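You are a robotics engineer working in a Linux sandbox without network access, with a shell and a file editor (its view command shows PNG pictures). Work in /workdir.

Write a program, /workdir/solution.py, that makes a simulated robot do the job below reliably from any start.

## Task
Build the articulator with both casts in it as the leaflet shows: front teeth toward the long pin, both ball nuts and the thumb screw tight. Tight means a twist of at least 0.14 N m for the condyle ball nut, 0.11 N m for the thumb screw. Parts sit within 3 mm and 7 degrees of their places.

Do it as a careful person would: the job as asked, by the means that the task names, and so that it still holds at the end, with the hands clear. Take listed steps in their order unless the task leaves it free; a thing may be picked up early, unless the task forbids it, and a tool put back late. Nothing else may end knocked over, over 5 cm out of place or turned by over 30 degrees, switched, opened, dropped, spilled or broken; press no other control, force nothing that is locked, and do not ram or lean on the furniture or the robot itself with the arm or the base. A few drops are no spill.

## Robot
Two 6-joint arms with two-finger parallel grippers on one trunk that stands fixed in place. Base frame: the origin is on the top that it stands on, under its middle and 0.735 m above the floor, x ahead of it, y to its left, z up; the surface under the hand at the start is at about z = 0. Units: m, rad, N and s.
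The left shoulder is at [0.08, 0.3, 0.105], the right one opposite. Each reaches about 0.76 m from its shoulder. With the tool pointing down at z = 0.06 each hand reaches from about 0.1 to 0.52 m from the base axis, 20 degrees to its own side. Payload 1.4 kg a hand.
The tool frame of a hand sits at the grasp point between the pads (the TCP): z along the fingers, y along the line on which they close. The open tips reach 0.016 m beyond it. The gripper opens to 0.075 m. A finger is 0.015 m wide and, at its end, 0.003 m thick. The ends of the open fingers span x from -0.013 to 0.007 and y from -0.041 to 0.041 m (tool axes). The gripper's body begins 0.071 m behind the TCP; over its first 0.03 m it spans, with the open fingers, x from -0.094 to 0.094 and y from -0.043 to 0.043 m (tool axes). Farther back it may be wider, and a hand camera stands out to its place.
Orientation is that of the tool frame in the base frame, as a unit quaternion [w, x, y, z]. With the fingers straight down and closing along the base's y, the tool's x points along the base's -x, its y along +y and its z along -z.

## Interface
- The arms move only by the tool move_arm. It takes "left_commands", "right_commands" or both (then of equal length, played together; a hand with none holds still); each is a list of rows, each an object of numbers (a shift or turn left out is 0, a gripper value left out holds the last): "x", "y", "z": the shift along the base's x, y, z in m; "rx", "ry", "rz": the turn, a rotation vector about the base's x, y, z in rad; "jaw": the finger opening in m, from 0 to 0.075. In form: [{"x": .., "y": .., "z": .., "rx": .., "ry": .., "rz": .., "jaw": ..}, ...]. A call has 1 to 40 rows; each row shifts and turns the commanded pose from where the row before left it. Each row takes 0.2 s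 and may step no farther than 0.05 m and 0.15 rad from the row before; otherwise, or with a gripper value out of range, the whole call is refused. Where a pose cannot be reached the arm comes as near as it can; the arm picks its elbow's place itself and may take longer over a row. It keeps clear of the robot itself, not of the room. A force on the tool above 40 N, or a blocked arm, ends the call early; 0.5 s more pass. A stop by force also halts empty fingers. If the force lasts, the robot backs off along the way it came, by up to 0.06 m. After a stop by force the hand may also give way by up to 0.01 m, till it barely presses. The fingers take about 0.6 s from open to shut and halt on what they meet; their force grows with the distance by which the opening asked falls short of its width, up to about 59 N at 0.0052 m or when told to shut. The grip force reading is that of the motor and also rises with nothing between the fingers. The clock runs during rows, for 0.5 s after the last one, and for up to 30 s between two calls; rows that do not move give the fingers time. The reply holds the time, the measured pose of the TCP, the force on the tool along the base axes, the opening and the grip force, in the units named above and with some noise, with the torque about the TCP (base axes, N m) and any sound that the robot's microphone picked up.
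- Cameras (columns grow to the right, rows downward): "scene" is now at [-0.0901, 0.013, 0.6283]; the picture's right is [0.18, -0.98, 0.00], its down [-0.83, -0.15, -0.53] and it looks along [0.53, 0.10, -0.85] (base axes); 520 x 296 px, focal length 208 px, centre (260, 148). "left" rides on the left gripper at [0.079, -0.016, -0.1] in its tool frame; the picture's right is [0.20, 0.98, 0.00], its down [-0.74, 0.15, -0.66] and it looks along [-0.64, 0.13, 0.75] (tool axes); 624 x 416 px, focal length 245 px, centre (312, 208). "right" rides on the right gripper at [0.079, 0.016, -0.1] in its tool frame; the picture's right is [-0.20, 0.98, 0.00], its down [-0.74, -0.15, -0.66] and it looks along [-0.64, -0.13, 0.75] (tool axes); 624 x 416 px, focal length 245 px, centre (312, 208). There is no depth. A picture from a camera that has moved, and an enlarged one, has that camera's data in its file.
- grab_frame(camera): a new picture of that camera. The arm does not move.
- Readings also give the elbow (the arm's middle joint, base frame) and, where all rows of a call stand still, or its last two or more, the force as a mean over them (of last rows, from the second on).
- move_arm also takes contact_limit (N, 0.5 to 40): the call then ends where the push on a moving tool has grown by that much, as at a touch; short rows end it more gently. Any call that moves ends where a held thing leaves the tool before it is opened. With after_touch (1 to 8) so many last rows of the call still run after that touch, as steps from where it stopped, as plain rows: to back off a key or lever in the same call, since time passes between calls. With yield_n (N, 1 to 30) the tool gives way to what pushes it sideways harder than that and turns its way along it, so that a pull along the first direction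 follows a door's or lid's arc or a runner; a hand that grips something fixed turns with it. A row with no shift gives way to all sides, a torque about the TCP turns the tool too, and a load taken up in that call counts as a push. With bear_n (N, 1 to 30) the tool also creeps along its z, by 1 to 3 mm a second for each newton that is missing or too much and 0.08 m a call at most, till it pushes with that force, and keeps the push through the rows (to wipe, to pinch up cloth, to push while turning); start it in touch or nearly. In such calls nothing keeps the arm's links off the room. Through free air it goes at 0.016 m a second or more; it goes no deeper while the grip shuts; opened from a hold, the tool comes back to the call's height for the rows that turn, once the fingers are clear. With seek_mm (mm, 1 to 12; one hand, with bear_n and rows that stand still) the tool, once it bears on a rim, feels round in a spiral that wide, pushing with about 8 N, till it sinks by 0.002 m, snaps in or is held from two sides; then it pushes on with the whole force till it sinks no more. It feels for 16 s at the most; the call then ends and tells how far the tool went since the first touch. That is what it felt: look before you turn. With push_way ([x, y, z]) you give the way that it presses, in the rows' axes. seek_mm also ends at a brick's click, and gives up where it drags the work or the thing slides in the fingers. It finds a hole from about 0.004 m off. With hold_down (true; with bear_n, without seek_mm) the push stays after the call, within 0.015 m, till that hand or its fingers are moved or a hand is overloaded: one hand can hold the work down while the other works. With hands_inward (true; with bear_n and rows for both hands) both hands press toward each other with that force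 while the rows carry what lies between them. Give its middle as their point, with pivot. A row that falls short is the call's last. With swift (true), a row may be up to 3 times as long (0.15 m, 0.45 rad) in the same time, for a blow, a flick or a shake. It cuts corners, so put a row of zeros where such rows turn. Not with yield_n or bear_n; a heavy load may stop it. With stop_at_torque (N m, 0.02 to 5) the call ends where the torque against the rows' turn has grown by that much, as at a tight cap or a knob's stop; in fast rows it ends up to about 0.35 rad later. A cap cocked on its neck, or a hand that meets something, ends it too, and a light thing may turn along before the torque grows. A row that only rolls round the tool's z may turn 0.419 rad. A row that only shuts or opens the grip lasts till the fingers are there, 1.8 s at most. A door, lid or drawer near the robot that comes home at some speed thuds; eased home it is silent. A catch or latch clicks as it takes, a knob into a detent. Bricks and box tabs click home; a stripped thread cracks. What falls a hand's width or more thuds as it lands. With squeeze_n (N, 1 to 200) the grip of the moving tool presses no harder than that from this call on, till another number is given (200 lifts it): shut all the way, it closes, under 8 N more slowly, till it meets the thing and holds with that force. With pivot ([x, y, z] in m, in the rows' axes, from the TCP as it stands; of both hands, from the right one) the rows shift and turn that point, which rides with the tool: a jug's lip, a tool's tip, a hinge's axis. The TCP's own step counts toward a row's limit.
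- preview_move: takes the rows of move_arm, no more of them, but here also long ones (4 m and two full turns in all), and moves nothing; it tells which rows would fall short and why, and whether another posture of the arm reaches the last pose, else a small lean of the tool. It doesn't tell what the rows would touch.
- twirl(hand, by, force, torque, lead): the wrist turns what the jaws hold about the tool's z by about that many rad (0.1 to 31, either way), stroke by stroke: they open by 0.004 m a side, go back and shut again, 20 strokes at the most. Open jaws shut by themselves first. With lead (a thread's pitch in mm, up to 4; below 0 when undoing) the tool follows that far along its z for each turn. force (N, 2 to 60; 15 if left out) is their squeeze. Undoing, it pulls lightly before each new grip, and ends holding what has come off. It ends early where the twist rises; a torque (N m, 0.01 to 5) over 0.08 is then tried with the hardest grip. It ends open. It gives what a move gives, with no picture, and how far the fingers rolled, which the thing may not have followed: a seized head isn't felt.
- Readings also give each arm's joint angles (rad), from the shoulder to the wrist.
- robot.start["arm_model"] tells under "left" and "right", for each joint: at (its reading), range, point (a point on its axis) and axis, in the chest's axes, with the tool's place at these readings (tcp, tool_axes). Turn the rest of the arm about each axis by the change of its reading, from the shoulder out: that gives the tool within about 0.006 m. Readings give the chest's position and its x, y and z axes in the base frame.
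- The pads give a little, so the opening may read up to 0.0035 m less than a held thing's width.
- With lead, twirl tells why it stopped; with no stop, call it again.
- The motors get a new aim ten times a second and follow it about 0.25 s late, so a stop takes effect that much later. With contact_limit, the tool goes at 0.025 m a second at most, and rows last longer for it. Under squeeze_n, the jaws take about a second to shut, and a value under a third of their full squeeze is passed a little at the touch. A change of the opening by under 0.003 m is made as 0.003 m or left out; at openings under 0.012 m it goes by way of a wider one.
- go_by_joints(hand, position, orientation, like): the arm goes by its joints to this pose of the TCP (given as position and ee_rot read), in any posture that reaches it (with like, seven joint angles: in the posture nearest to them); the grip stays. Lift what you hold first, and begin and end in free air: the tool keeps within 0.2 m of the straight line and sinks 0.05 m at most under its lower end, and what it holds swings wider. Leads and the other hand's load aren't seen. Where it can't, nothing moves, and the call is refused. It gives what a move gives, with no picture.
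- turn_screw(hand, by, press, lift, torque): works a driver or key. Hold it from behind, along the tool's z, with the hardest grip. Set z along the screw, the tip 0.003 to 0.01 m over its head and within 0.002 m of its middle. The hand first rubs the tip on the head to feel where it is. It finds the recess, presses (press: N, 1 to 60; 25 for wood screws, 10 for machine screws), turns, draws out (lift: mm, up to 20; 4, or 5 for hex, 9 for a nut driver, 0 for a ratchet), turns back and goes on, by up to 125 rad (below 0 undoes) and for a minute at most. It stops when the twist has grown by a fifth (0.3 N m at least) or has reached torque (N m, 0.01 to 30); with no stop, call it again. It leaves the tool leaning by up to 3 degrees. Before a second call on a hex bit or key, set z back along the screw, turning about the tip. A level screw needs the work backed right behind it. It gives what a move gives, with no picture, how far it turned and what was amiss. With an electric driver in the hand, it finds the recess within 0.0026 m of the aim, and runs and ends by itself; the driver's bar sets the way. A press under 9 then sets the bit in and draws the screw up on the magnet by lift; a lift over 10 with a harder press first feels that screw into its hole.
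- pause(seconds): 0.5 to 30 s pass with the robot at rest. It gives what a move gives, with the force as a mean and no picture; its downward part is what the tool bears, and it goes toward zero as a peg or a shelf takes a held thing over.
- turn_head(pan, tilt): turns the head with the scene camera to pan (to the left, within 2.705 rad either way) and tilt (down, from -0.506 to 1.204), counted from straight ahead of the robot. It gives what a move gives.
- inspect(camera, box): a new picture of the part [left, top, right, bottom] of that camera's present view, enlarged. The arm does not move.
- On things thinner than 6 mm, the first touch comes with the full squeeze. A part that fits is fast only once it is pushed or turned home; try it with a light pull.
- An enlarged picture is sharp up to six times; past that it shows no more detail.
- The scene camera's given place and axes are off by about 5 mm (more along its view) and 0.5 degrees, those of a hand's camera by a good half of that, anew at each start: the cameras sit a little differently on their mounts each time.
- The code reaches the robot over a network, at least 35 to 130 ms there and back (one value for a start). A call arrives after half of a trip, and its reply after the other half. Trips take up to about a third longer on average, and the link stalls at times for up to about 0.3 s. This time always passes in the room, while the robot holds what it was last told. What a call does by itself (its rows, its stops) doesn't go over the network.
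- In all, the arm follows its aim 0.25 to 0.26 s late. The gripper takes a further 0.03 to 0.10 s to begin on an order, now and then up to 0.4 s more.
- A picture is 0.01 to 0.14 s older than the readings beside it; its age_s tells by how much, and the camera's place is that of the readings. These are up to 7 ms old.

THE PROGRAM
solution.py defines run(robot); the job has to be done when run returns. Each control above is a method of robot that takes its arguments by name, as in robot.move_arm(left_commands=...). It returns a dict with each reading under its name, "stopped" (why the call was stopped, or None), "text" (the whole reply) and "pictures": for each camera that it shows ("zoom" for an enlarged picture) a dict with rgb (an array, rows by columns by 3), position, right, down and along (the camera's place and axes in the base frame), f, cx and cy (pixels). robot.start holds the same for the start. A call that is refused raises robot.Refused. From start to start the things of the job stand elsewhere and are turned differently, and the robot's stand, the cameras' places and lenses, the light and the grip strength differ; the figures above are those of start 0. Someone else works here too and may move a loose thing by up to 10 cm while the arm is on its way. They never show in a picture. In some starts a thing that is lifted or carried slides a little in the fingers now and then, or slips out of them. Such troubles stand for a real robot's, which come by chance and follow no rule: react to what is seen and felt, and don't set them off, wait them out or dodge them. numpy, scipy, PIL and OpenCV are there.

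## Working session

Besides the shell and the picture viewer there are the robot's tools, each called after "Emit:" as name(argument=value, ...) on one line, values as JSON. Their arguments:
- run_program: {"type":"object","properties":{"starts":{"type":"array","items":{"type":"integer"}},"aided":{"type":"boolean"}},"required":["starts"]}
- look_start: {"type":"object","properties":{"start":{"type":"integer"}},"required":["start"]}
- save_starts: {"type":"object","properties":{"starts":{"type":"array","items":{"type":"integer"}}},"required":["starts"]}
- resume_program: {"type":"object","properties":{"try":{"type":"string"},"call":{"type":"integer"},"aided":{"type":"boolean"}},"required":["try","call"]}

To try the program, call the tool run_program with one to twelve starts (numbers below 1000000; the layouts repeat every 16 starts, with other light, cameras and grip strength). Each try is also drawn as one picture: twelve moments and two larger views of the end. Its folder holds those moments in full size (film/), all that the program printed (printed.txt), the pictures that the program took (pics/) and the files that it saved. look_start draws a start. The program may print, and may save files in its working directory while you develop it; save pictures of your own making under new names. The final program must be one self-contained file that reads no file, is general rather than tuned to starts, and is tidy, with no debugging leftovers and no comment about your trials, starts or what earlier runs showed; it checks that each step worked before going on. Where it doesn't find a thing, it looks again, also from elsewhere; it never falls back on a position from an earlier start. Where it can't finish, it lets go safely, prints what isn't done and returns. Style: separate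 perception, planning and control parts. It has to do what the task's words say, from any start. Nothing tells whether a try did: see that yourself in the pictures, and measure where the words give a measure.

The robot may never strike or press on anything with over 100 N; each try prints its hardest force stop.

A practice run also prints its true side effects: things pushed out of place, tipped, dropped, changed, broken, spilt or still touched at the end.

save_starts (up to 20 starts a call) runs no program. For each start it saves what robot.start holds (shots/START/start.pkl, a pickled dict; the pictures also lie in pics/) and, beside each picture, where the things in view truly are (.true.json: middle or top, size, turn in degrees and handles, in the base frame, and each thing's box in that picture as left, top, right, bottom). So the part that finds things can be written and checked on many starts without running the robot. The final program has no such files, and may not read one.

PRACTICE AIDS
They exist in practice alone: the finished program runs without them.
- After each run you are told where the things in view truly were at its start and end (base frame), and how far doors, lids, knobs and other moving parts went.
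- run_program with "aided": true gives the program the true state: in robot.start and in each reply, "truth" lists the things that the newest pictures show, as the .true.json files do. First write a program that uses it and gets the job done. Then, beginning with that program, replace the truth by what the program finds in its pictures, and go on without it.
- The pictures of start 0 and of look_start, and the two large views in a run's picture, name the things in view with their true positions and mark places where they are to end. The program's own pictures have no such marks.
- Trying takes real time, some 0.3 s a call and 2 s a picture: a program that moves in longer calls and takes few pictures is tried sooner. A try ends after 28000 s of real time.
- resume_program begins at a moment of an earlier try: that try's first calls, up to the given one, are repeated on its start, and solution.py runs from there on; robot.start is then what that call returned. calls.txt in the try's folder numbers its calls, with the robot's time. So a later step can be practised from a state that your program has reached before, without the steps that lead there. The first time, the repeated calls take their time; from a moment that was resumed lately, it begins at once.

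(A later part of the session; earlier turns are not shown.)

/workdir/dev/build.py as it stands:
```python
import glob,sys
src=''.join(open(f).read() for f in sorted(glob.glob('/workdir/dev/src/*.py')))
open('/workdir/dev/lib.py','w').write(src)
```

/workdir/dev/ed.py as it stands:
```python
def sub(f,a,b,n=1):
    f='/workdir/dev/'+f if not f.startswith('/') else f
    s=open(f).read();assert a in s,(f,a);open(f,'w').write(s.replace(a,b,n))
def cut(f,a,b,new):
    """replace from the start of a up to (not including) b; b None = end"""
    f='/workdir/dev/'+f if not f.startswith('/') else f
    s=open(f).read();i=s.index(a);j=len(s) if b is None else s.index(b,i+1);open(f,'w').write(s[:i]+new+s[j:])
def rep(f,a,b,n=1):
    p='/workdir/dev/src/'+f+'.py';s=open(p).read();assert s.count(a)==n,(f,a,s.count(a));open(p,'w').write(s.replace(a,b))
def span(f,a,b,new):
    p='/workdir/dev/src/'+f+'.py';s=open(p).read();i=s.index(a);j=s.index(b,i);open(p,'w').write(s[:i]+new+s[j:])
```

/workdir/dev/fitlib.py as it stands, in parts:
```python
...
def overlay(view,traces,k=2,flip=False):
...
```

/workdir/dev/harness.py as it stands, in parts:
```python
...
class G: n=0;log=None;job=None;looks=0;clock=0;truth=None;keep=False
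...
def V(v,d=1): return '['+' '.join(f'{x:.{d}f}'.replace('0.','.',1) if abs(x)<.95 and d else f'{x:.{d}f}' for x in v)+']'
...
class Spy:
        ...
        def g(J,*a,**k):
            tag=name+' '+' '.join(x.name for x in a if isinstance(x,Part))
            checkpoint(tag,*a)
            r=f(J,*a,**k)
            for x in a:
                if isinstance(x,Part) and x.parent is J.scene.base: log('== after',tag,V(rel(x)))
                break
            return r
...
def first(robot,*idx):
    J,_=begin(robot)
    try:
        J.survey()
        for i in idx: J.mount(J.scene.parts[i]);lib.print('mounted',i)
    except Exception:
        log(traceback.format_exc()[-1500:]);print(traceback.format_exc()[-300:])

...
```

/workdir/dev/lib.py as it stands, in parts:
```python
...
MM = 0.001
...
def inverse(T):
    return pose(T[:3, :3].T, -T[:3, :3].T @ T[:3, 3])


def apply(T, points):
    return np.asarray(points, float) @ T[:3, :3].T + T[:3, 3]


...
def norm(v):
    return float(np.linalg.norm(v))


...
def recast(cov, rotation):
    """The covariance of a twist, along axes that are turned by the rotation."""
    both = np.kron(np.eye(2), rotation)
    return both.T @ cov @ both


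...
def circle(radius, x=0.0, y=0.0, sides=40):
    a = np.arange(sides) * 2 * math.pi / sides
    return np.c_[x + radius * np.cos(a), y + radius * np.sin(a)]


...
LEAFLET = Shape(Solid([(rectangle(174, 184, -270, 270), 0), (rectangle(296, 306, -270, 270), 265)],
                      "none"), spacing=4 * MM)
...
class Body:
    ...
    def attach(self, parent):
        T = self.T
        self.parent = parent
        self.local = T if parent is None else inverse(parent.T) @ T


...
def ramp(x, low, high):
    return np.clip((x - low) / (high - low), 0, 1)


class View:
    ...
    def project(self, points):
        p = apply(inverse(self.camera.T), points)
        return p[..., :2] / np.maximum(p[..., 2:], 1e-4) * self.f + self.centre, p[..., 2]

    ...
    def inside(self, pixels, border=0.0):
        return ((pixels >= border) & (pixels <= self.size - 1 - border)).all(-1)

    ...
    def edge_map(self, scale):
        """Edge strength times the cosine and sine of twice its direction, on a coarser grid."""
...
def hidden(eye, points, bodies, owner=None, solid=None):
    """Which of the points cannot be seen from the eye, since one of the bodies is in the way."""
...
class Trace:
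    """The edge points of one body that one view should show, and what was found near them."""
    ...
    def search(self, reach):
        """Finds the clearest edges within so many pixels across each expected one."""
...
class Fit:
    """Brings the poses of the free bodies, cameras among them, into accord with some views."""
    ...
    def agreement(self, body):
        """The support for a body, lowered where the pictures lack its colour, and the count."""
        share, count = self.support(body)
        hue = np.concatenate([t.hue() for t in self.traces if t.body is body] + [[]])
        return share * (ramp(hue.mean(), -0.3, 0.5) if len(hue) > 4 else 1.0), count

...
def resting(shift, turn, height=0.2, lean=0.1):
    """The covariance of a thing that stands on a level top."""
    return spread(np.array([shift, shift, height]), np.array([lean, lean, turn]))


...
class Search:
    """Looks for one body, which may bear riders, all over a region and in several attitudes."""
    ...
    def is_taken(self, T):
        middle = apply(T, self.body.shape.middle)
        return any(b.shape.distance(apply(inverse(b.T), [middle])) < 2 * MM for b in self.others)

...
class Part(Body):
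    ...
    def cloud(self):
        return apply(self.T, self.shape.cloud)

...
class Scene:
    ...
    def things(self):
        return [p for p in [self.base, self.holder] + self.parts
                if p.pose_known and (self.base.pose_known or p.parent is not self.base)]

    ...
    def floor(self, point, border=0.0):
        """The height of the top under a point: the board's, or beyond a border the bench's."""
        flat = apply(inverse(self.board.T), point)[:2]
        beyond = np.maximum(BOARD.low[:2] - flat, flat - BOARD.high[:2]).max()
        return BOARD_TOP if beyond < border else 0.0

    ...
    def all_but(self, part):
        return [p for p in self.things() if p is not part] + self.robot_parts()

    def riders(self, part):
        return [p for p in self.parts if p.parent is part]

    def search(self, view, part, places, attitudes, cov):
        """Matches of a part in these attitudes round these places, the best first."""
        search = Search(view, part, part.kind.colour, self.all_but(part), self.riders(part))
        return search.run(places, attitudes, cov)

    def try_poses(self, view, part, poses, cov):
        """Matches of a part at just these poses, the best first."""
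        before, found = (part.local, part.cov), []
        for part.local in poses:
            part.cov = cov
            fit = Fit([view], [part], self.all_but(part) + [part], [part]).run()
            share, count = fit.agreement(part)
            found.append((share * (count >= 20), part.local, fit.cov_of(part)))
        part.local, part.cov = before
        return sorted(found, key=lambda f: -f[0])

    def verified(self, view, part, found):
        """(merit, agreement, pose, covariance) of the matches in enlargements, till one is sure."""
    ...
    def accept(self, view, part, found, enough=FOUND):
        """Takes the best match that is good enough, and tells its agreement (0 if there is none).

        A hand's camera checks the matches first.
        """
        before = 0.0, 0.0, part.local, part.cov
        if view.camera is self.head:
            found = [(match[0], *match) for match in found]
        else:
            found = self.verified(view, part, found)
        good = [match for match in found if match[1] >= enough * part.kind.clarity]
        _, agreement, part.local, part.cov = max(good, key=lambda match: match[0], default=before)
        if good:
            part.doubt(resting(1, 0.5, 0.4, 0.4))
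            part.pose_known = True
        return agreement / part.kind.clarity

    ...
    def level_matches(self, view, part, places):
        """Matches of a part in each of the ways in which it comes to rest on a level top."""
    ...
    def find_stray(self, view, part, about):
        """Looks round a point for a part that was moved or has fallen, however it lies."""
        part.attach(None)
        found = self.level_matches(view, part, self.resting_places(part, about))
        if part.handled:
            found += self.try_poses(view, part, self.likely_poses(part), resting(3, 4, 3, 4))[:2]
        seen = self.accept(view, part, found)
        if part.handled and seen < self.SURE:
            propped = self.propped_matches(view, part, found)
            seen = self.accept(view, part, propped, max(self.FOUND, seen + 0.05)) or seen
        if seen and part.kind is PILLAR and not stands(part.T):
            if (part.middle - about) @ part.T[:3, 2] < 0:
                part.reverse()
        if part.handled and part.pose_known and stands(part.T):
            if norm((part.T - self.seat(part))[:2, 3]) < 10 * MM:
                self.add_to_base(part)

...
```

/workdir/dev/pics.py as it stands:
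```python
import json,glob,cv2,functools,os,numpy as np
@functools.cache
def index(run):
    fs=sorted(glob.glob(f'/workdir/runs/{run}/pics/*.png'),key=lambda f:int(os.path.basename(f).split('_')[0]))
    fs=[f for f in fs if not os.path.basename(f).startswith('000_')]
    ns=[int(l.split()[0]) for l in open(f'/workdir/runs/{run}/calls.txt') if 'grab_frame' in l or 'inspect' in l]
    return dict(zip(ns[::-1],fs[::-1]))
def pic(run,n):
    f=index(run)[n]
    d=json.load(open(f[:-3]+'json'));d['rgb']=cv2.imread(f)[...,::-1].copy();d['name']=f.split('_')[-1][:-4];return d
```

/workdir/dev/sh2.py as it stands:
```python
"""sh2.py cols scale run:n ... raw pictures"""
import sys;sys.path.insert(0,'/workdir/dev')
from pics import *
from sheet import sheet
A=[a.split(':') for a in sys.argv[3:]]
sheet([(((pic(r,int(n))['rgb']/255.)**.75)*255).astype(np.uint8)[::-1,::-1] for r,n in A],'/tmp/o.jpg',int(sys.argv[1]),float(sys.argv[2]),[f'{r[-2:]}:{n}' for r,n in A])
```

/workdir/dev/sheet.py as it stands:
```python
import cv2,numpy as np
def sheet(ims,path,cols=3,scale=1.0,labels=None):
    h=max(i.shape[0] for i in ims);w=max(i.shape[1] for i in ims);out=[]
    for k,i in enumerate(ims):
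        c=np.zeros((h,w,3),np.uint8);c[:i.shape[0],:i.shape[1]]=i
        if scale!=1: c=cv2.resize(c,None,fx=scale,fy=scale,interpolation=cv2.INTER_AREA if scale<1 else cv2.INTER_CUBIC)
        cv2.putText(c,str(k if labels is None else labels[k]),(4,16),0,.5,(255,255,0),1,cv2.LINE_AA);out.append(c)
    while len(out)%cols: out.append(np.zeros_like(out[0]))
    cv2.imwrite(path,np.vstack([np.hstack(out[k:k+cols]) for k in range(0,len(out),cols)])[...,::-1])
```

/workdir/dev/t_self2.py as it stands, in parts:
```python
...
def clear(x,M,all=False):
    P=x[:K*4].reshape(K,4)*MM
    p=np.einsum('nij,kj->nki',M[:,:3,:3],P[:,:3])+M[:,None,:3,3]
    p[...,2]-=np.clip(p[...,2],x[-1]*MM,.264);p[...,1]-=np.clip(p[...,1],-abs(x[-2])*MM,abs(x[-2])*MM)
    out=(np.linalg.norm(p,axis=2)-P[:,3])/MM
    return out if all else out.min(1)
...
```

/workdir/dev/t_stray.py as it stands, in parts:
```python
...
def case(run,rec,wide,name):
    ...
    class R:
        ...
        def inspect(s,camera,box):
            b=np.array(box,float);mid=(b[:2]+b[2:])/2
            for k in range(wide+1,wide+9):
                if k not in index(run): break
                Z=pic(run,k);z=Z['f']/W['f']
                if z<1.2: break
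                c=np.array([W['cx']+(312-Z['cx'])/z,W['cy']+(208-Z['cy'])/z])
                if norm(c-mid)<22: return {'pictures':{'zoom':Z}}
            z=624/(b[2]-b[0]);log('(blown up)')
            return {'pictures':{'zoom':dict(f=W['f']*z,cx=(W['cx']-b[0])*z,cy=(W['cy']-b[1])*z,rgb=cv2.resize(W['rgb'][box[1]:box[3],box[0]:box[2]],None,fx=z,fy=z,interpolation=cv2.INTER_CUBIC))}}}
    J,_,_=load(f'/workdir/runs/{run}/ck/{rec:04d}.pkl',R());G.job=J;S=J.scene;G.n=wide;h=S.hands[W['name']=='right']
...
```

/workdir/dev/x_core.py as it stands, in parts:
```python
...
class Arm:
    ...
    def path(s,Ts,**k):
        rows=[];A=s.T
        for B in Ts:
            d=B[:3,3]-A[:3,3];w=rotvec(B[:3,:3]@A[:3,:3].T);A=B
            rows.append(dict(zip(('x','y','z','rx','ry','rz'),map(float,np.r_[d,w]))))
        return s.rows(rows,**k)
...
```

```bash
cd /workdir/dev; export OMP_NUM_THREADS=1 OPENBLAS_NUM_THREADS=1; sed -i 's/INTER_CUBIC))}}}/INTER_CUBIC))}}/' t_stray.py; cat > strays.sh <<'E'
export OMP_NUM_THREADS=1 OPENBLAS_NUM_THREADS=1
(python3 t_stray.py 031_start{87,88,89,90} 023_start{63,64,65,66,67,68} 2>&1 | cut -c1-170 > /tmp/a1 & python3 t_stray.py 031_start{91,92,93,94,97} 023_start{69,70,71,72,73,74} 2>&1 | cut -c1-170 > /tmp/a2; wait); cat /tmp/a1 /tmp/a2
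E
time bash strays.sh
```

```text
031_start87 55 pillar from [433 161 193] 2s [432 161 38] [-.0 .0 1.0] low 0.7 ag 0.99 [[], []]
031_start87 843 lower cast from [373 87 115] 1s [369 88 33] [.0 .2 1.0] low 1.2 ag 0.96 [[], []]
031_start87 937 wax bite from [347 17 86] 1s [339 13 68] [-.1 -.0 1.0] low 51.0 ag 1.00 [[], []]
031_start88 203 cross bar from [449 400 71] 1s [447 398 21] [-.0 -.0 1.0] low 7.8 ag 1.00 [[], []]
031_start88 279 ball nut from [352 404 115] 1s [352 404 23] [-.0 -.0 1.0] low 0.7 ag 0.99 [[], []]
031_start88 948 upper cast from [321 144 142] 6s 
031_start89 103 pillar from [421 130 167] 3s [510 47 4] [-.3 -.9 .1] low -9.3 ag 0.43 [None, None]
031_start90 776 lower plate from [229 320 132] 4s [261 353 29] [-.5 .5 .7] low -1.4 ag 0.88 [[], []]
023_start63 228 ball nut from [434 299 136] 1s [402 306 17] [-.9 -.4 -.0] low -0.7 ag 0.98 [[], []]
023_start64 452 ball nut from [456 386 164] 1s [490 356 18] [-.3 -1.0 -.0] low -0.2 ag 0.94 [[], []]
023_start65 1048 thumb screw from [255 -225 135] 4s [259 -180 25] [-.0 .0 -1.0] low -0.2 ag 0.90 [[], []]
023_start66 1002 thumb screw from [302 -152 166] 4s [289 -148 17] [-.9 .2 .4] low -0.3 ag 0.94 [[], []]
023_start67 859 incisal pin from [290 -191 150] 2s [242 -197 30] [-.8 -.1 -.5] low -11.8 ag 0.94 [[], []]
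023_start68 118 pillar from [169 524 192] 2s 
023_start68 776 lower plate from [200 366 128] 5s 
031_start91 169 cross bar from [404 191 169] 1s [361 192 26] [-.0 .2 1.0] low 1.0 ag 0.96 [[], []]
031_start92 433 ball nut from [409 207 178] 1s [384 248 17] [.3 -.9 -.3] low -0.0 ag 0.96 [['lower cast'], ['lower cast']]
031_start93 644 incisal table from [296 49 90] 1s [296 49 12] [.0 .0 1.0] low -1.3 ag 0.97 [[], []]
031_start93 852 wax bite from [312 145 150] 1s [272 189 14] [-.0 .0 1.0] low 0.2 ag 1.00 [['upper cast'], []]
031_start94 68 pillar from [226 455 170] 2s [264 435 17] [.8 -.5 .0] low -0.9 ag 0.98 [[], []]
031_start94 1467 incisal pin from [279 146 225] 2s [224 182 13] [.5 -.8 .0] low -1.4 ag 0.87 [None, []]
031_start97 791 wax bite from [342 127 167] 1s [401 159 22] [-.2 .1 1.0] low 1.1 ag 0.99 [[], []]
023_start69 842 wax bite from [377 250 189] 1s [380 251 13] [.0 .0 1.0] low -0.4 ag 0.99 [[], []]
023_start69 908 upper cast from [284 213 144] 1s [284 213 36] [-.0 -.1 1.0] low 16.7 ag 0.99 [[], []]
023_start69 1056 upper arm from [408 -79 136] 3s [398 -75 22] [-.0 -.1 1.0] low 0.8 ag 0.96 [[], []]
023_start70 165 cross bar from [405 359 172] 1s [409 358 13] [.0 .0 1.0] low -0.7 ag 1.00 [[], []]
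023_start70 184 cross bar from [407 360 36] 1s [405 358 12] [.0 .0 1.0] low -1.3 ag 1.00 [[], []]
023_start70 660 incisal table from [305 -70 89] 2s [304 -68 14] [.0 .0 1.0] low 0.4 ag 0.99 [[], []]
023_start70 1066 thumb screw from [337 -134 130] 4s [220 -190 9] [.6 -.7 .4] low -0.5 ag 0.91 [[], []]
real	0m45.911s
user	1m15.489s
sys	0m0.564s
```

```bash
cd /workdir/dev; export OMP_NUM_THREADS=1 OPENBLAS_NUM_THREADS=1; cat > /tmp/d89.py <<'E'
import sys;sys.path.insert(0,'/workdir/dev');runs=sys.argv[1:];sys.argv=sys.argv[:1]
from t_stray import *
G.log=sys.stdout
g0=Search.guesses;r0=Search.run
def guesses(s,*a):
    L=sorted(g0(s,*a),key=lambda g:-g[0]);seen=[]
    for k,(sc,T) in enumerate(L[:400]):
        m=apply(T,s.body.shape.middle)
        if all(norm(m-x)>.012 for x in seen) and len(seen)<12: seen.append(m);print('      guess',k,'%.2f'%sc,V(m*1e3,0),V(T[:3,2]))
    return L
def run(s,*a):
    f=r0(s,*a)
    for sh,T,_ in f: print('   found %.2f'%sh,V(apply(T,s.body.shape.middle)*1e3,0),V(T[:3,2]))
    return f
Search.guesses=guesses;Search.run=run
case('031_start89',99,103,'pillar');print(G.job.scene.board.T)
E
python3 /tmp/d89.py 2>&1 | sed -n '14,44p;$p'; python3 sh2.py 2 1.2 031_start89:103 031_start89:104
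```

```text
   found 0.54 [363 174 35] [.0 -.1 1.0]
   found 0.40 [445 118 36] [.0 -.0 1.0]
   found 0.21 [438 177 36] [.0 .0 1.0]
      guess 0 0.60 [438 117 18] [-1.0 .2 .0]
      guess 1 0.60 [460 189 18] [-.8 .6 .0]
      guess 2 0.60 [392 113 18] [-.8 -.6 .0]
      guess 3 0.59 [506 45 10] [-.1 1.0 .0]
      guess 5 0.58 [511 195 10] [-.5 -.9 .0]
      guess 6 0.58 [406 87 32] [.3 1.0 .0]
      guess 7 0.57 [498 48 18] [-.1 1.0 .0]
      guess 8 0.57 [411 -7 18] [-.8 .6 .0]
      guess 9 0.56 [366 67 32] [.3 1.0 .0]
      guess 11 0.55 [398 4 32] [-.8 .6 .0]
      guess 12 0.55 [386 115 32] [-.8 -.6 .0]
      guess 17 0.54 [421 118 32] [-.9 .4 .0]
   found 0.98 [505 47 10] [.2 1.0 -.0]
   found 0.95 [497 52 17] [.2 1.0 -.0]
   found 0.57 [395 105 18] [-.7 -.7 .0]
   found 0.55 [365 63 32] [.2 1.0 -.0]
   found 0.52 [411 85 32] [.2 1.0 -.0]
103 0s   verified [.47 .53] [498 20 9] [.2 1.0 -.0]
103 0s   verified [.49 .56] [489 24 17] [.2 1.0 -.0]
103 0s   verified [.39 .26] [428 118 87] [.1 -.2 1.0]
103 0s   search pillar [.54 .40 .21 0.98 .95 .57 .76 .74] False 
      guess 0 0.58 [531 71 27] [-.5 -.5 .7]
      guess 1 0.58 [482 59 21] [-.1 .9 .4]
      guess 3 0.57 [559 53 21] [-.7 -.5 .4]
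      guess 18 0.53 [514 72 21] [-.1 .9 .4]
      guess 26 0.51 [554 64 21] [-.5 .8 -.4]
      guess 31 0.49 [496 63 21] [-.6 .7 .4]
      guess 32 0.49 [523 16 21] [-.8 .4 -.4]
 [ 0.   0.   0.   1. ]]
```

View /tmp/o.jpg

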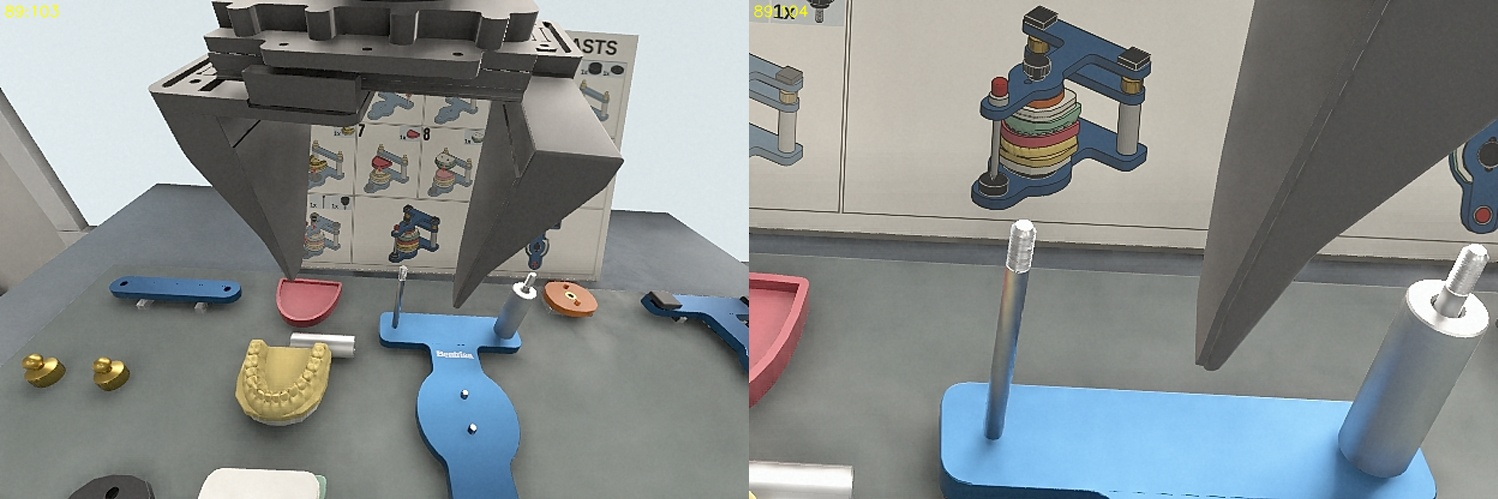

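```bash
cd /workdir/dev; grep -n "class View" -A95 src/d_tracker.py | cut -d- -f2- ; grep -n "^class Trace" -A48 src/d_tracker.py | cut -d- -f2-
```

```text
47:class View:
    """One picture, and the camera that took it."""

    def __init__(self, picture, camera):
        self.camera = camera
        self.f = picture["f"]
        self.centre = np.array([picture["cx"], picture["cy"]]) - 0.5
        self.rgb = np.ascontiguousarray(picture["rgb"][..., :3])
        self.size = np.array(self.rgb.shape[1::-1])
        smooth = cv2.GaussianBlur(self.rgb.astype(np.float32), (0, 0), 0.8)
        red, green, blue = cv2.split(np.log(smooth + 20))
        chroma = [cv2.GaussianBlur(c, (0, 0), 0.8) for c in (red - green, blue - green)]
        self.tones = cv2.merge([0.3 * red + 0.5 * green + 0.2 * blue] + chroma)
        self._maps = {}

    def project(self, points):
        p = apply(inverse(self.camera.T), points)
        return p[..., :2] / np.maximum(p[..., 2:], 1e-4) * self.f + self.centre, p[..., 2]

    def on_level(self, pixels, z):
        """Where the rays through these pixels meet the level plane at height z."""
        T = self.camera.T
        flat = (np.atleast_2d(pixels) - self.centre) / self.f
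        rays = np.c_[flat, np.ones(len(flat))] @ T[:3, :3].T
        return T[:3, 3] + rays * ((z - T[2, 3]) / rays[:, 2])[:, None]

    def inside(self, pixels, border=0.0):
        return ((pixels >= border) & (pixels <= self.size - 1 - border)).all(-1)

    def colour_map(self, colour):
        """How well each pixel fits a colour, from 0 to 1, after taking out the camera's cast."""
        if colour not in self._maps:
            light, warm, cool = cv2.split(self.tones)
            sample = self.tones[::6, ::6].reshape(-1, 3)
            grey = sample[(np.abs(sample[:, 1:]) < 0.2).all(1)]
            usual = np.median(grey if len(grey) > 50 else sample, axis=0)
            warm = warm - np.clip(usual[1], -0.12, 0.1)
            cool = cool - np.clip(usual[2], -0.1, 0.1)
            light = light - usual[0]
            plain = ramp(np.hypot(warm, cool), 0.3, 0.18)
            rule = {
                "none": lambda: 0 * light,
                "blue": lambda: ramp(cool - warm, 0.25, 0.5),
                "gold": lambda: ramp(-cool, 0.15, 0.3) * ramp(warm, 0.4, 0.3),
                "pink": lambda: ramp(warm, 0.15, 0.3) * ramp(cool, -0.12, -0.03),
                "orange": lambda: ramp(warm, 0.25, 0.4) * ramp(-cool, 0.1, 0.22),
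                "green": lambda: ramp(-warm, 0.07, 0.16) * ramp(cool, 0.08, 0.0),
                "hollow": lambda: ramp(cv2.blur(light, (15, 15)) - light, 0.05, 0.3),
                "dark": lambda: ramp(-light, 0.05, 0.4) * plain,
                "white": lambda: ramp(light, 0.2, 0.5) * plain}
            self._maps[colour] = rule[colour]().astype(np.float32)
        return self._maps[colour]

    def edge_map(self, scale):
        """Edge strength times the cosine and sine of twice its direction, on a coarser grid."""
        if scale not in self._maps:
            tones = self.tones
            if scale > 1:
                tones = cv2.GaussianBlur(tones, (0, 0), 0.45 * scale)[::scale, ::scale]
            gx, gy = (cv2.Sobel(tones, cv2.CV_32F, *d) / 8 for d in ((1, 0), (0, 1)))
            xx, yy, xy = (gx * gx).sum(2), (gy * gy).sum(2), (gx * gy).sum(2)
            strength = np.sqrt(xx + yy) + 1e-9
            field = cv2.merge([xx - yy, 2 * xy]) / (strength * (strength + 0.05))[..., None]
            self._maps[scale] = cv2.GaussianBlur(field, (0, 0), 0.8)
        return self._maps[scale]


def hidden(eye, points, bodies, owner=None, solid=None):
    """Which of the points cannot be seen from the eye, since one of the bodies is in the way."""
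    out = np.zeros(len(points), bool)
    way = unit(eye - points)
    ends = points + 1.6 * MM * way
    for body in bodies:
        back = inverse(body.T)
        start, stop, ray = apply(back, eye), apply(back, ends), way @ back[:3, :3].T
        grow = -0.3 * MM if body is owner else 0.6 * MM
        for planes, middle, radius, own in body.shape.blocks:
            along = ray @ (middle - start)
            near = ((middle - start) ** 2).sum() - along ** 2 < (radius + grow) ** 2
            if body is owner:
                near &= solid != own
            near = np.flatnonzero(near & ~out)
            a = planes[:, :3] @ start + planes[:, 3] - grow
            if not len(near) or a.max() < 0:
                continue
            b = stop[near] @ planes[:, :3].T + planes[:, 3] - grow
            with np.errstate(divide="ignore", invalid="ignore"):
                cut = a / (a - b)
            enter = np.where(a > 0, np.where(b > 0, 2.0, cut), 0.0).max(1)
            leave = np.where((a <= 0) & (b > 0), cut, 1.0).min(1)
            out[near[enter < leave]] = True
    return out


class Trace:
    """The edge points of one body that one view should show, and what was found near them."""
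141:class Trace:
    """The edge points of one body that one view should show, and what was found near them."""

    PIXELS_APART = 3.0
    MOST = 320
    CANDIDATES = 3

    def __init__(self, view, body, screens, border=3.0):
        self.view, self.body = view, body
        shape, T = body.shape, body.T
        eye = view.camera.position
        sight = unit(apply(inverse(T), eye) - shape.points)
        facing1, facing2 = (shape.normal1 * sight).sum(1), (shape.normal2 * sight).sum(1)
        outline = (facing1 > 0) != (facing2 > 0)
        index = np.flatnonzero(outline | (shape.crease & (facing1 > 0.1) & (facing2 > 0.1)))
        points = apply(T, shape.points[index])
        pixels, depth = view.project(points)
        keep = view.inside(pixels, border) & (depth > 0.02)
        index, points, pixels, depth = index[keep], points[keep], pixels[keep], depth[keep]
        tangent = shape.tangent[index] @ T[:3, :3].T
        along = (view.project(points + MM * tangent)[0] - pixels) / MM
        extent = np.linalg.norm(along, axis=1) * shape.length[index]
        apart = max(self.PIXELS_APART, extent.sum() / self.MOST)
        pick = np.flatnonzero(np.diff(np.floor(np.r_[0, np.cumsum(extent)] / apart)) > 0)
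        self.in_frame = len(pick)
        screens = [b for b in screens if b not in view.camera.housing] if len(pick) else []
        pick = pick[~hidden(eye, points[pick], screens, body, shape.solid[index[pick]])]
        self.index, self.pixels, self.depth = index[pick], pixels[pick], depth[pick]
        self.extent = np.maximum(extent[pick], apart)
        self.outline = outline[self.index]
        # The normal in the picture points out of the body, or off the upper of two faces.
        normal = unit(along[pick])[:, ::-1] * [1, -1]
        n1, n2 = shape.normal1[self.index], shape.normal2[self.index]
        down = np.cross(shape.tangent[self.index], n1)
        down *= np.sign((down * n2).sum(1))[:, None]
        outward = np.where(self.outline[:, None], n1 + n2, down) @ T[:3, :3].T
        side = view.project(points[pick] + 0.2 * MM * outward)[0] - self.pixels
        self.normal = normal * np.where((normal * side).sum(1) < 0, -1, 1)[:, None]
        self.per_mm = view.f * MM / np.maximum(self.depth, 1e-3)

    def __len__(self):
        return len(self.index)

    def search(self, reach):
        """Finds the clearest edges within so many pixels across each expected one."""
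        reach = int(math.ceil(reach)) + 2
        across = np.arange(-reach, reach + 0.1, 0.5)
        tangent = self.normal[:, ::-1] * [1, -1]
        grid = self.pixels[:, None] + across[None, :, None] * self.normal[:, None]
```

```bash
cd /workdir/dev; export OMP_NUM_THREADS=1 OPENBLAS_NUM_THREADS=1; python3 - <<'E'
from ed import *
rep('d_tracker','''        self._maps = {}

''','''        self._maps, self._unexplained = {}, np.ones(self.rgb.shape[:2], np.float32)

''')
rep('d_tracker','''            self._maps[scale] = cv2.GaussianBlur(field, (0, 0), 0.8)
        return self._maps[scale]
''','''            field *= self._unexplained[::scale, ::scale, None]
            self._maps[scale] = cv2.GaussianBlur(field, (0, 0), 0.8)
        return self._maps[scale]

    def explain(self, pixels, radius):
        """Plays down the edges round these pixels in the edge maps, as those of known things."""
        self._maps.clear()
        for pixel in pixels[self.inside(pixels)].round().astype(int).tolist():
            cv2.circle(self._unexplained, pixel, radius, 0.3, -1)
''')
rep('g_scene','''        part.attach(None)
        found = self.level_matches(''','''        part.attach(None)
        for thing in self.all_but(part) + [self.board]:
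            view.explain(Trace(view, thing, self.all_but(part)).pixels, 3)
        view.explain(view.project(apply(self.leaflet.T, LEAFLET.cloud))[0], 4)
        found = self.level_matches(''')
rep('g_scene','''        return search.run(places, attitudes, cov)
''','''        return search.run(places, attitudes, cov)

    def is_sunk(self, part, T):
        """Whether a pose would put a part well into the board or the bench."""
        return any(p[2] < self.floor(p) - 7 * MM for p in apply(T, part.shape.cloud[::7]))
''')
rep('g_scene','''            found = self.verified(view, part, found)
''','''            found = [m for m in self.verified(view, part, found) if not self.is_sunk(part, m[2])]
''')
E
python3 build.py; python3 /tmp/d89.py 2>&1 | sed -n '14,44p'; cat /tmp/a1 /tmp/a2 > /tmp/old; bash strays.sh > /tmp/new; diff <(sed 's/ [0-9]*s / /' /tmp/old) <(sed 's/ [0-9]*s / /' /tmp/new)
```

```text
   found 0.53 [363 174 36] [-.0 -.1 1.0]
   found 0.39 [451 158 38] [.0 -.0 1.0]
   found 0.37 [452 159 37] [.0 -.0 1.0]
   found 0.20 [438 176 35] [.0 .0 1.0]
      guess 0 0.51 [421 118 32] [-.9 .4 .0]
      guess 1 0.51 [394 110 18] [-.8 -.6 .0]
      guess 2 0.50 [366 67 32] [.3 1.0 .0]
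      guess 3 0.50 [438 117 18] [-1.0 .2 .0]
      guess 5 0.49 [411 -5 18] [-.8 .6 .0]
      guess 8 0.48 [386 115 32] [-.8 -.6 .0]
      guess 9 0.48 [426 114 18] [-.9 .4 .0]
      guess 10 0.47 [410 103 18] [-.3 .9 .0]
      guess 12 0.47 [528 61 18] [.1 1.0 .0]
      guess 14 0.46 [304 76 18] [-.1 1.0 .0]
      guess 15 0.46 [514 72 18] [-.5 .9 .0]
      guess 16 0.46 [523 69 10] [-.5 .9 .0]
   found 0.83 [527 67 18] [.0 1.0 -.0]
   found 0.60 [394 106 18] [-.7 -.7 .0]
   found 0.57 [394 105 18] [-.7 -.7 .0]
   found 0.55 [365 63 32] [.2 1.0 -.0]
   found 0.53 [390 112 32] [-.7 -.7 -.0]
   found 0.49 [392 114 18] [-.6 -.8 .0]
103 0s   verified [.56 .61] [521 39 19] [.1 1.0 .0]
103 0s   verified [.39 .26] [428 118 87] [.1 -.2 1.0]
103 0s (blown up)
103 0s   verified [.43 .48] [415 126 18] [-.7 -.7 .0]
103 0s (blown up)
103 0s   verified [.31 .22] [364 177 3] [.0 -.1 1.0]
103 0s   search pillar [.53 .39 .37 .83 .60 .57 .76 .73] False 
      guess 0 0.57 [531 71 27] [-.5 -.5 .7]
      guess 1 0.57 [554 54 21] [-.3 .9 .4]
2c2
< 031_start87 843 lower cast from [373 87 115] [369 88 33] [.0 .2 1.0] low 1.2 ag 0.96 [[], []]
---
> 031_start87 843 lower cast from [373 87 115] [369 89 33] [.0 .2 1.0] low 1.3 ag 0.96 [[], []]
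7,8c7,8
< 031_start89 103 pillar from [421 130 167] [510 47 4] [-.3 -.9 .1] low -9.3 ag 0.43 [None, None]
< 031_start90 776 lower plate from [229 320 132] [261 353 29] [-.5 .5 .7] low -1.4 ag 0.88 [[], []]
---
> 031_start89 103 pillar from [421 130 167] [560 53 19] [.2 -1.0 -.0] low 7.2 ag 0.77 [None, None]
> 031_start90 776 lower plate from [229 320 132] [260 352 29] [-.5 .5 .7] low -0.8 ag 0.87 [[], []]
14c14
< 023_start68 118 pillar from [169 524 192] 
---
> 023_start68 118 pillar from [169 524 192] [216 529 13] [.9 -.4 -.0] low -5.8 ag 0.97 [[], []]
17c17
< 031_start92 433 ball nut from [409 207 178] [384 248 17] [.3 -.9 -.3] low -0.0 ag 0.96 [['lower cast'], ['lower cast']]
---
> 031_start92 433 ball nut from [409 207 178] [385 248 16] [.3 -.9 -.3] low -0.5 ag 0.96 [['lower cast'], ['lower cast']]
20c20
< 031_start94 68 pillar from [226 455 170] [264 435 17] [.8 -.5 .0] low -0.9 ag 0.98 [[], []]
---
> 031_start94 68 pillar from [226 455 170] [264 435 17] [.8 -.5 .0] low -1.0 ag 0.98 [[], []]
22c22
< 031_start97 791 wax bite from [342 127 167] [401 159 22] [-.2 .1 1.0] low 1.1 ag 0.99 [[], []]
---
> 031_start97 791 wax bite from [342 127 167] [401 159 22] [-.2 .1 1.0] low 1.2 ag 0.99 [[], []]
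25c25
< 023_start69 1056 upper arm from [408 -79 136] [398 -75 22] [-.0 -.1 1.0] low 0.8 ag 0.96 [[], []]
---
> 023_start69 1056 upper arm from [408 -79 136] [398 -75 22] [-.0 -.1 1.0] low 0.8 ag 0.97 [[], []]
28,29c28,29
< 023_start70 660 incisal table from [305 -70 89] [304 -68 14] [.0 .0 1.0] low 0.4 ag 0.99 [[], []]
< 023_start70 1066 thumb screw from [337 -134 130] [220 -190 9] [.6 -.7 .4] low -0.5 ag 0.91 [[], []]
---
> 023_start70 660 incisal table from [305 -70 89] [305 -67 12] [.0 .0 1.0] low -1.8 ag 0.99 [[], []]
> 023_start70 1066 thumb screw from [337 -134 130] [220 -190 9] [.5 -.7 .4] low -0.5 ag 0.91 [[], []]
```

```bash
cd /workdir/dev; export OMP_NUM_THREADS=1 OPENBLAS_NUM_THREADS=1; cat > /tmp/d89b.py <<'E'
import sys;sys.path.insert(0,'/workdir/dev');runs=sys.argv[1:];sys.argv=sys.argv[:1]
from t_stray import *
g0=Search.guesses
def guesses(s,*a):
    L=sorted(g0(s,*a),key=lambda g:-g[0]);n=0
    for k,(sc,T) in enumerate(L):
        m=apply(T,s.body.shape.middle)
        if norm(m[:2]-[.406,.185])<.02 and n<4 and abs(T[2,2])<.1:
            n+=1;s.body.local=T;s.body.cov=recast(resting(4,6,.5,.5),T[:3,:3]);f=Fit([s.view],[s.body],s.others+[s.body],[s.body]).run()
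            print('      guess',k,len(L),'%.2f'%sc,V(m*1e3,0),V(T[:3,2]),s.is_taken(T),f.agreement(s.body),sum(t.in_frame for t in f.traces),V(s.body.middle*1e3,0))
            if n==1:
                e=np.linalg.norm(s.view.edge_map(2),axis=2);sheet([overlay(s.view,f.traces,1,True),cv2.resize(cv2.merge([(e*255).clip(0,255).astype(np.uint8)]*3),None,fx=2,fy=2)[::-1,::-1]],'/tmp/o.jpg',2,1.5)
    return L
Search.guesses=guesses
case('031_start89',99,103,'pillar')
E
python3 /tmp/d89b.py
```

```text
      guess 125 2280 0.39 [422 184 18] [-.5 -.9 .0] False (0.6065984172968585, 45) 50 [418 186 18]
      guess 294 2280 0.35 [409 187 18] [.1 1.0 .0] False (0.9704172803203559, 33) 47 [410 186 17]
      guess 312 2280 0.35 [409 187 18] [-.1 -1.0 .0] False (0.9730342897421764, 35) 49 [410 186 18]
      guess 334 2280 0.34 [411 187 18] [-.3 -1.0 .0] False (1.0, 34) 48 [410 187 17]
031_start89 103 pillar from [421 130 167] 3s [560 53 19] [.2 -1.0 -.0] low 7.2 ag 0.77 [None, None]
```

View /tmp/o.jpg

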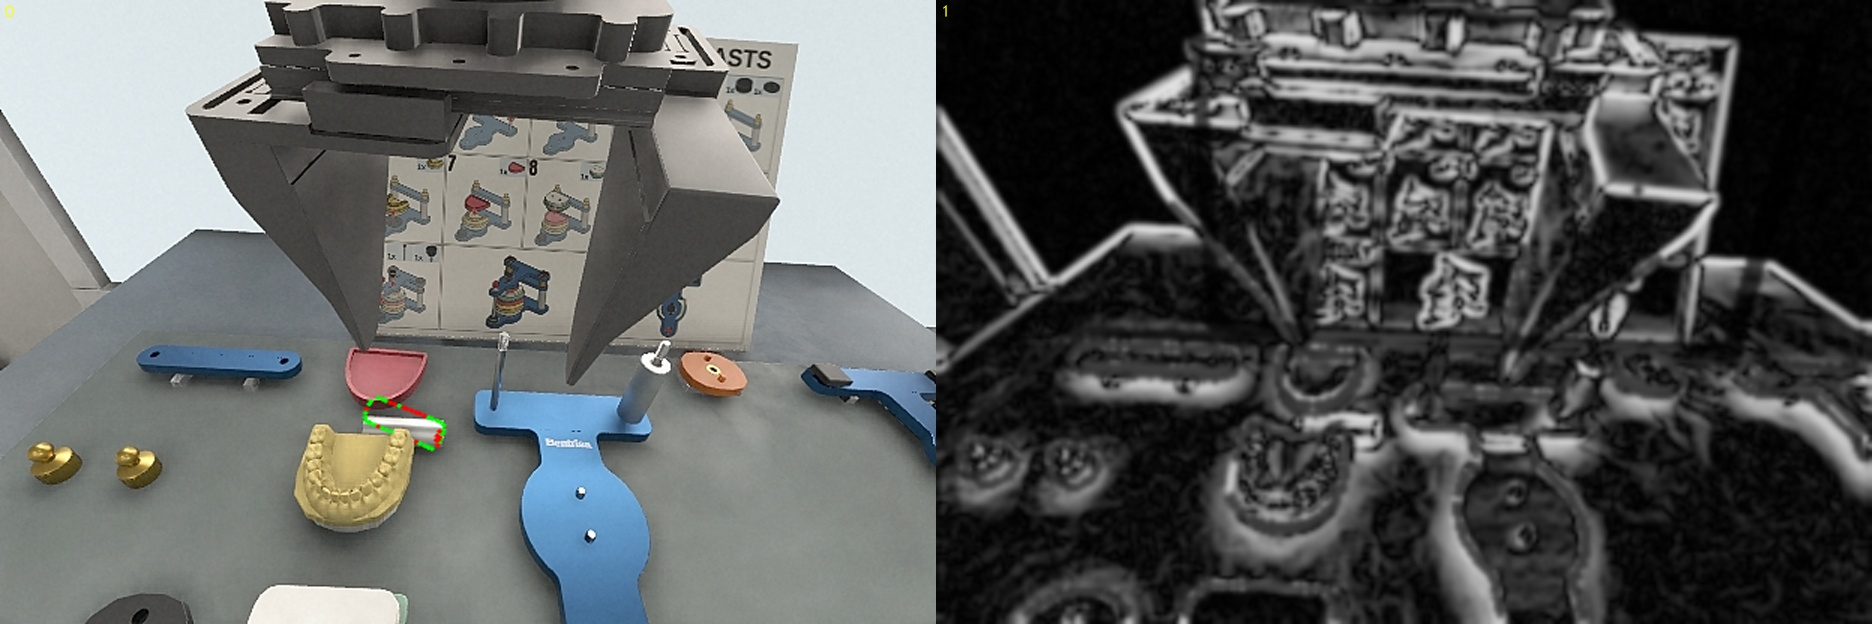

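```bash
cd /workdir/dev; export OMP_NUM_THREADS=1 OPENBLAS_NUM_THREADS=1; python3 - <<'E'
from ed import *
span('d_tracker','    def explain(self','\n\ndef hidden(','''    def explain(self, pixels):
        """Plays down soft shadows in the edge maps, and the known edges at these pixels."""
        tones = cv2.GaussianBlur(self.tones, (0, 0), 0.8)
        slopes = [cv2.Sobel(tones, cv2.CV_32F, *d) / 8 for d in ((1, 0), (0, 1))]
        strength = np.linalg.norm(np.dstack(slopes), axis=2)
        sharp = ramp(strength / (cv2.GaussianBlur(strength, (0, 0), 3) + 0.005), 0.9, 1.3)
        self._maps, self._unexplained = {}, cv2.dilate(0.3 + 0.7 * sharp, np.ones((5, 5)))
        for pixel in pixels[self.inside(pixels)].round().astype(int).tolist():
            cv2.circle(self._unexplained, pixel, 3, 0.3, -1)
''')
span('g_scene','        for thing in self.all_but(part) + [self.board]:','        found = self.level_matches(','''        others = self.all_but(part)
        view.explain(np.concatenate([Trace(view, b, others).pixels for b in others + [self.board]]))
''')
span('g_scene','    def search(self, view','    def try_poses','''    def is_possible(self, part, T):
        """Whether a pose keeps a part out of the board and the bench, and before the leaflet."""
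        x, y, _ = apply(inverse(self.leaflet.T) @ T, part.shape.middle)
        if self.board.cov is not None and x > LEAFLET.low[0] - 5 * MM and abs(y) < LEAFLET.high[1]:
            return False
        return all(p[2] > self.floor(p) - 7 * MM for p in apply(T, part.shape.cloud[::11]))

    def search(self, view, part, places, attitudes, cov):
        """Matches of a part in these attitudes round these places, the best first."""
        search = Search(view, part, part.kind.colour, self.all_but(part), self.riders(part))
        return search.run(places, attitudes, cov)

''')
rep('g_scene','if not self.is_sunk(part, m[2])]','if self.is_possible(part, m[2])]')
rep('g_scene','if self.board.cov is not None and x >','if x >')
E
python3 build.py; python3 /tmp/d89b.py; python3 /tmp/d89.py 2>&1 | sed -n '16,40p'
```

```text
      guess 129 2280 0.37 [422 184 18] [-.5 -.9 .0] False (0.6065984172968585, 45) 50 [418 186 18]
      guess 178 2280 0.36 [409 187 18] [-.1 -1.0 .0] False (0.9730342897421764, 35) 49 [410 186 18]
      guess 179 2280 0.36 [409 187 18] [.1 1.0 .0] False (0.9704172803203559, 33) 47 [410 186 17]
      guess 295 2280 0.34 [411 187 18] [-.3 -1.0 .0] False (1.0, 34) 48 [410 187 17]
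031_start89 103 pillar from [421 130 167] 4s 
   found 0.39 [451 158 38] [.0 -.0 1.0]
   found 0.37 [452 159 37] [.0 -.0 1.0]
   found 0.20 [438 177 35] [.0 .0 1.0]
      guess 0 0.49 [528 61 18] [.1 1.0 .0]
      guess 1 0.49 [542 181 10] [-.5 .9 .0]
      guess 2 0.48 [421 118 32] [-.9 .4 .0]
      guess 3 0.48 [438 117 18] [-1.0 .2 .0]
      guess 5 0.48 [366 67 32] [.3 1.0 .0]
      guess 6 0.48 [514 72 18] [-.5 .9 .0]
      guess 7 0.47 [528 178 18] [-.3 .9 .0]
      guess 8 0.47 [394 110 18] [-.8 -.6 .0]
      guess 9 0.46 [411 -5 18] [-.8 .6 .0]
      guess 10 0.46 [511 195 10] [-.5 -.9 .0]
      guess 11 0.46 [523 69 10] [-.5 .9 .0]
      guess 15 0.44 [518 119 18] [-.6 -.8 .0]
   found 0.83 [527 67 18] [.0 1.0 -.0]
   found 0.71 [533 179 18] [-.4 .9 -.0]
   found 0.63 [515 68 18] [-.5 .9 .0]
   found 0.61 [545 176 10] [-.4 .9 .0]
   found 0.57 [394 105 18] [-.7 -.7 .0]
   found 0.55 [365 63 32] [.2 1.0 -.0]
103 0s   verified [.56 .61] [521 39 19] [.1 1.0 .0]
103 0s   verified [.38 .23] [428 119 87] [.1 -.2 1.0]
103 0s (blown up)
103 0s   verified [.51 .53] [543 150 18] [-.3 1.0 -.0]
```

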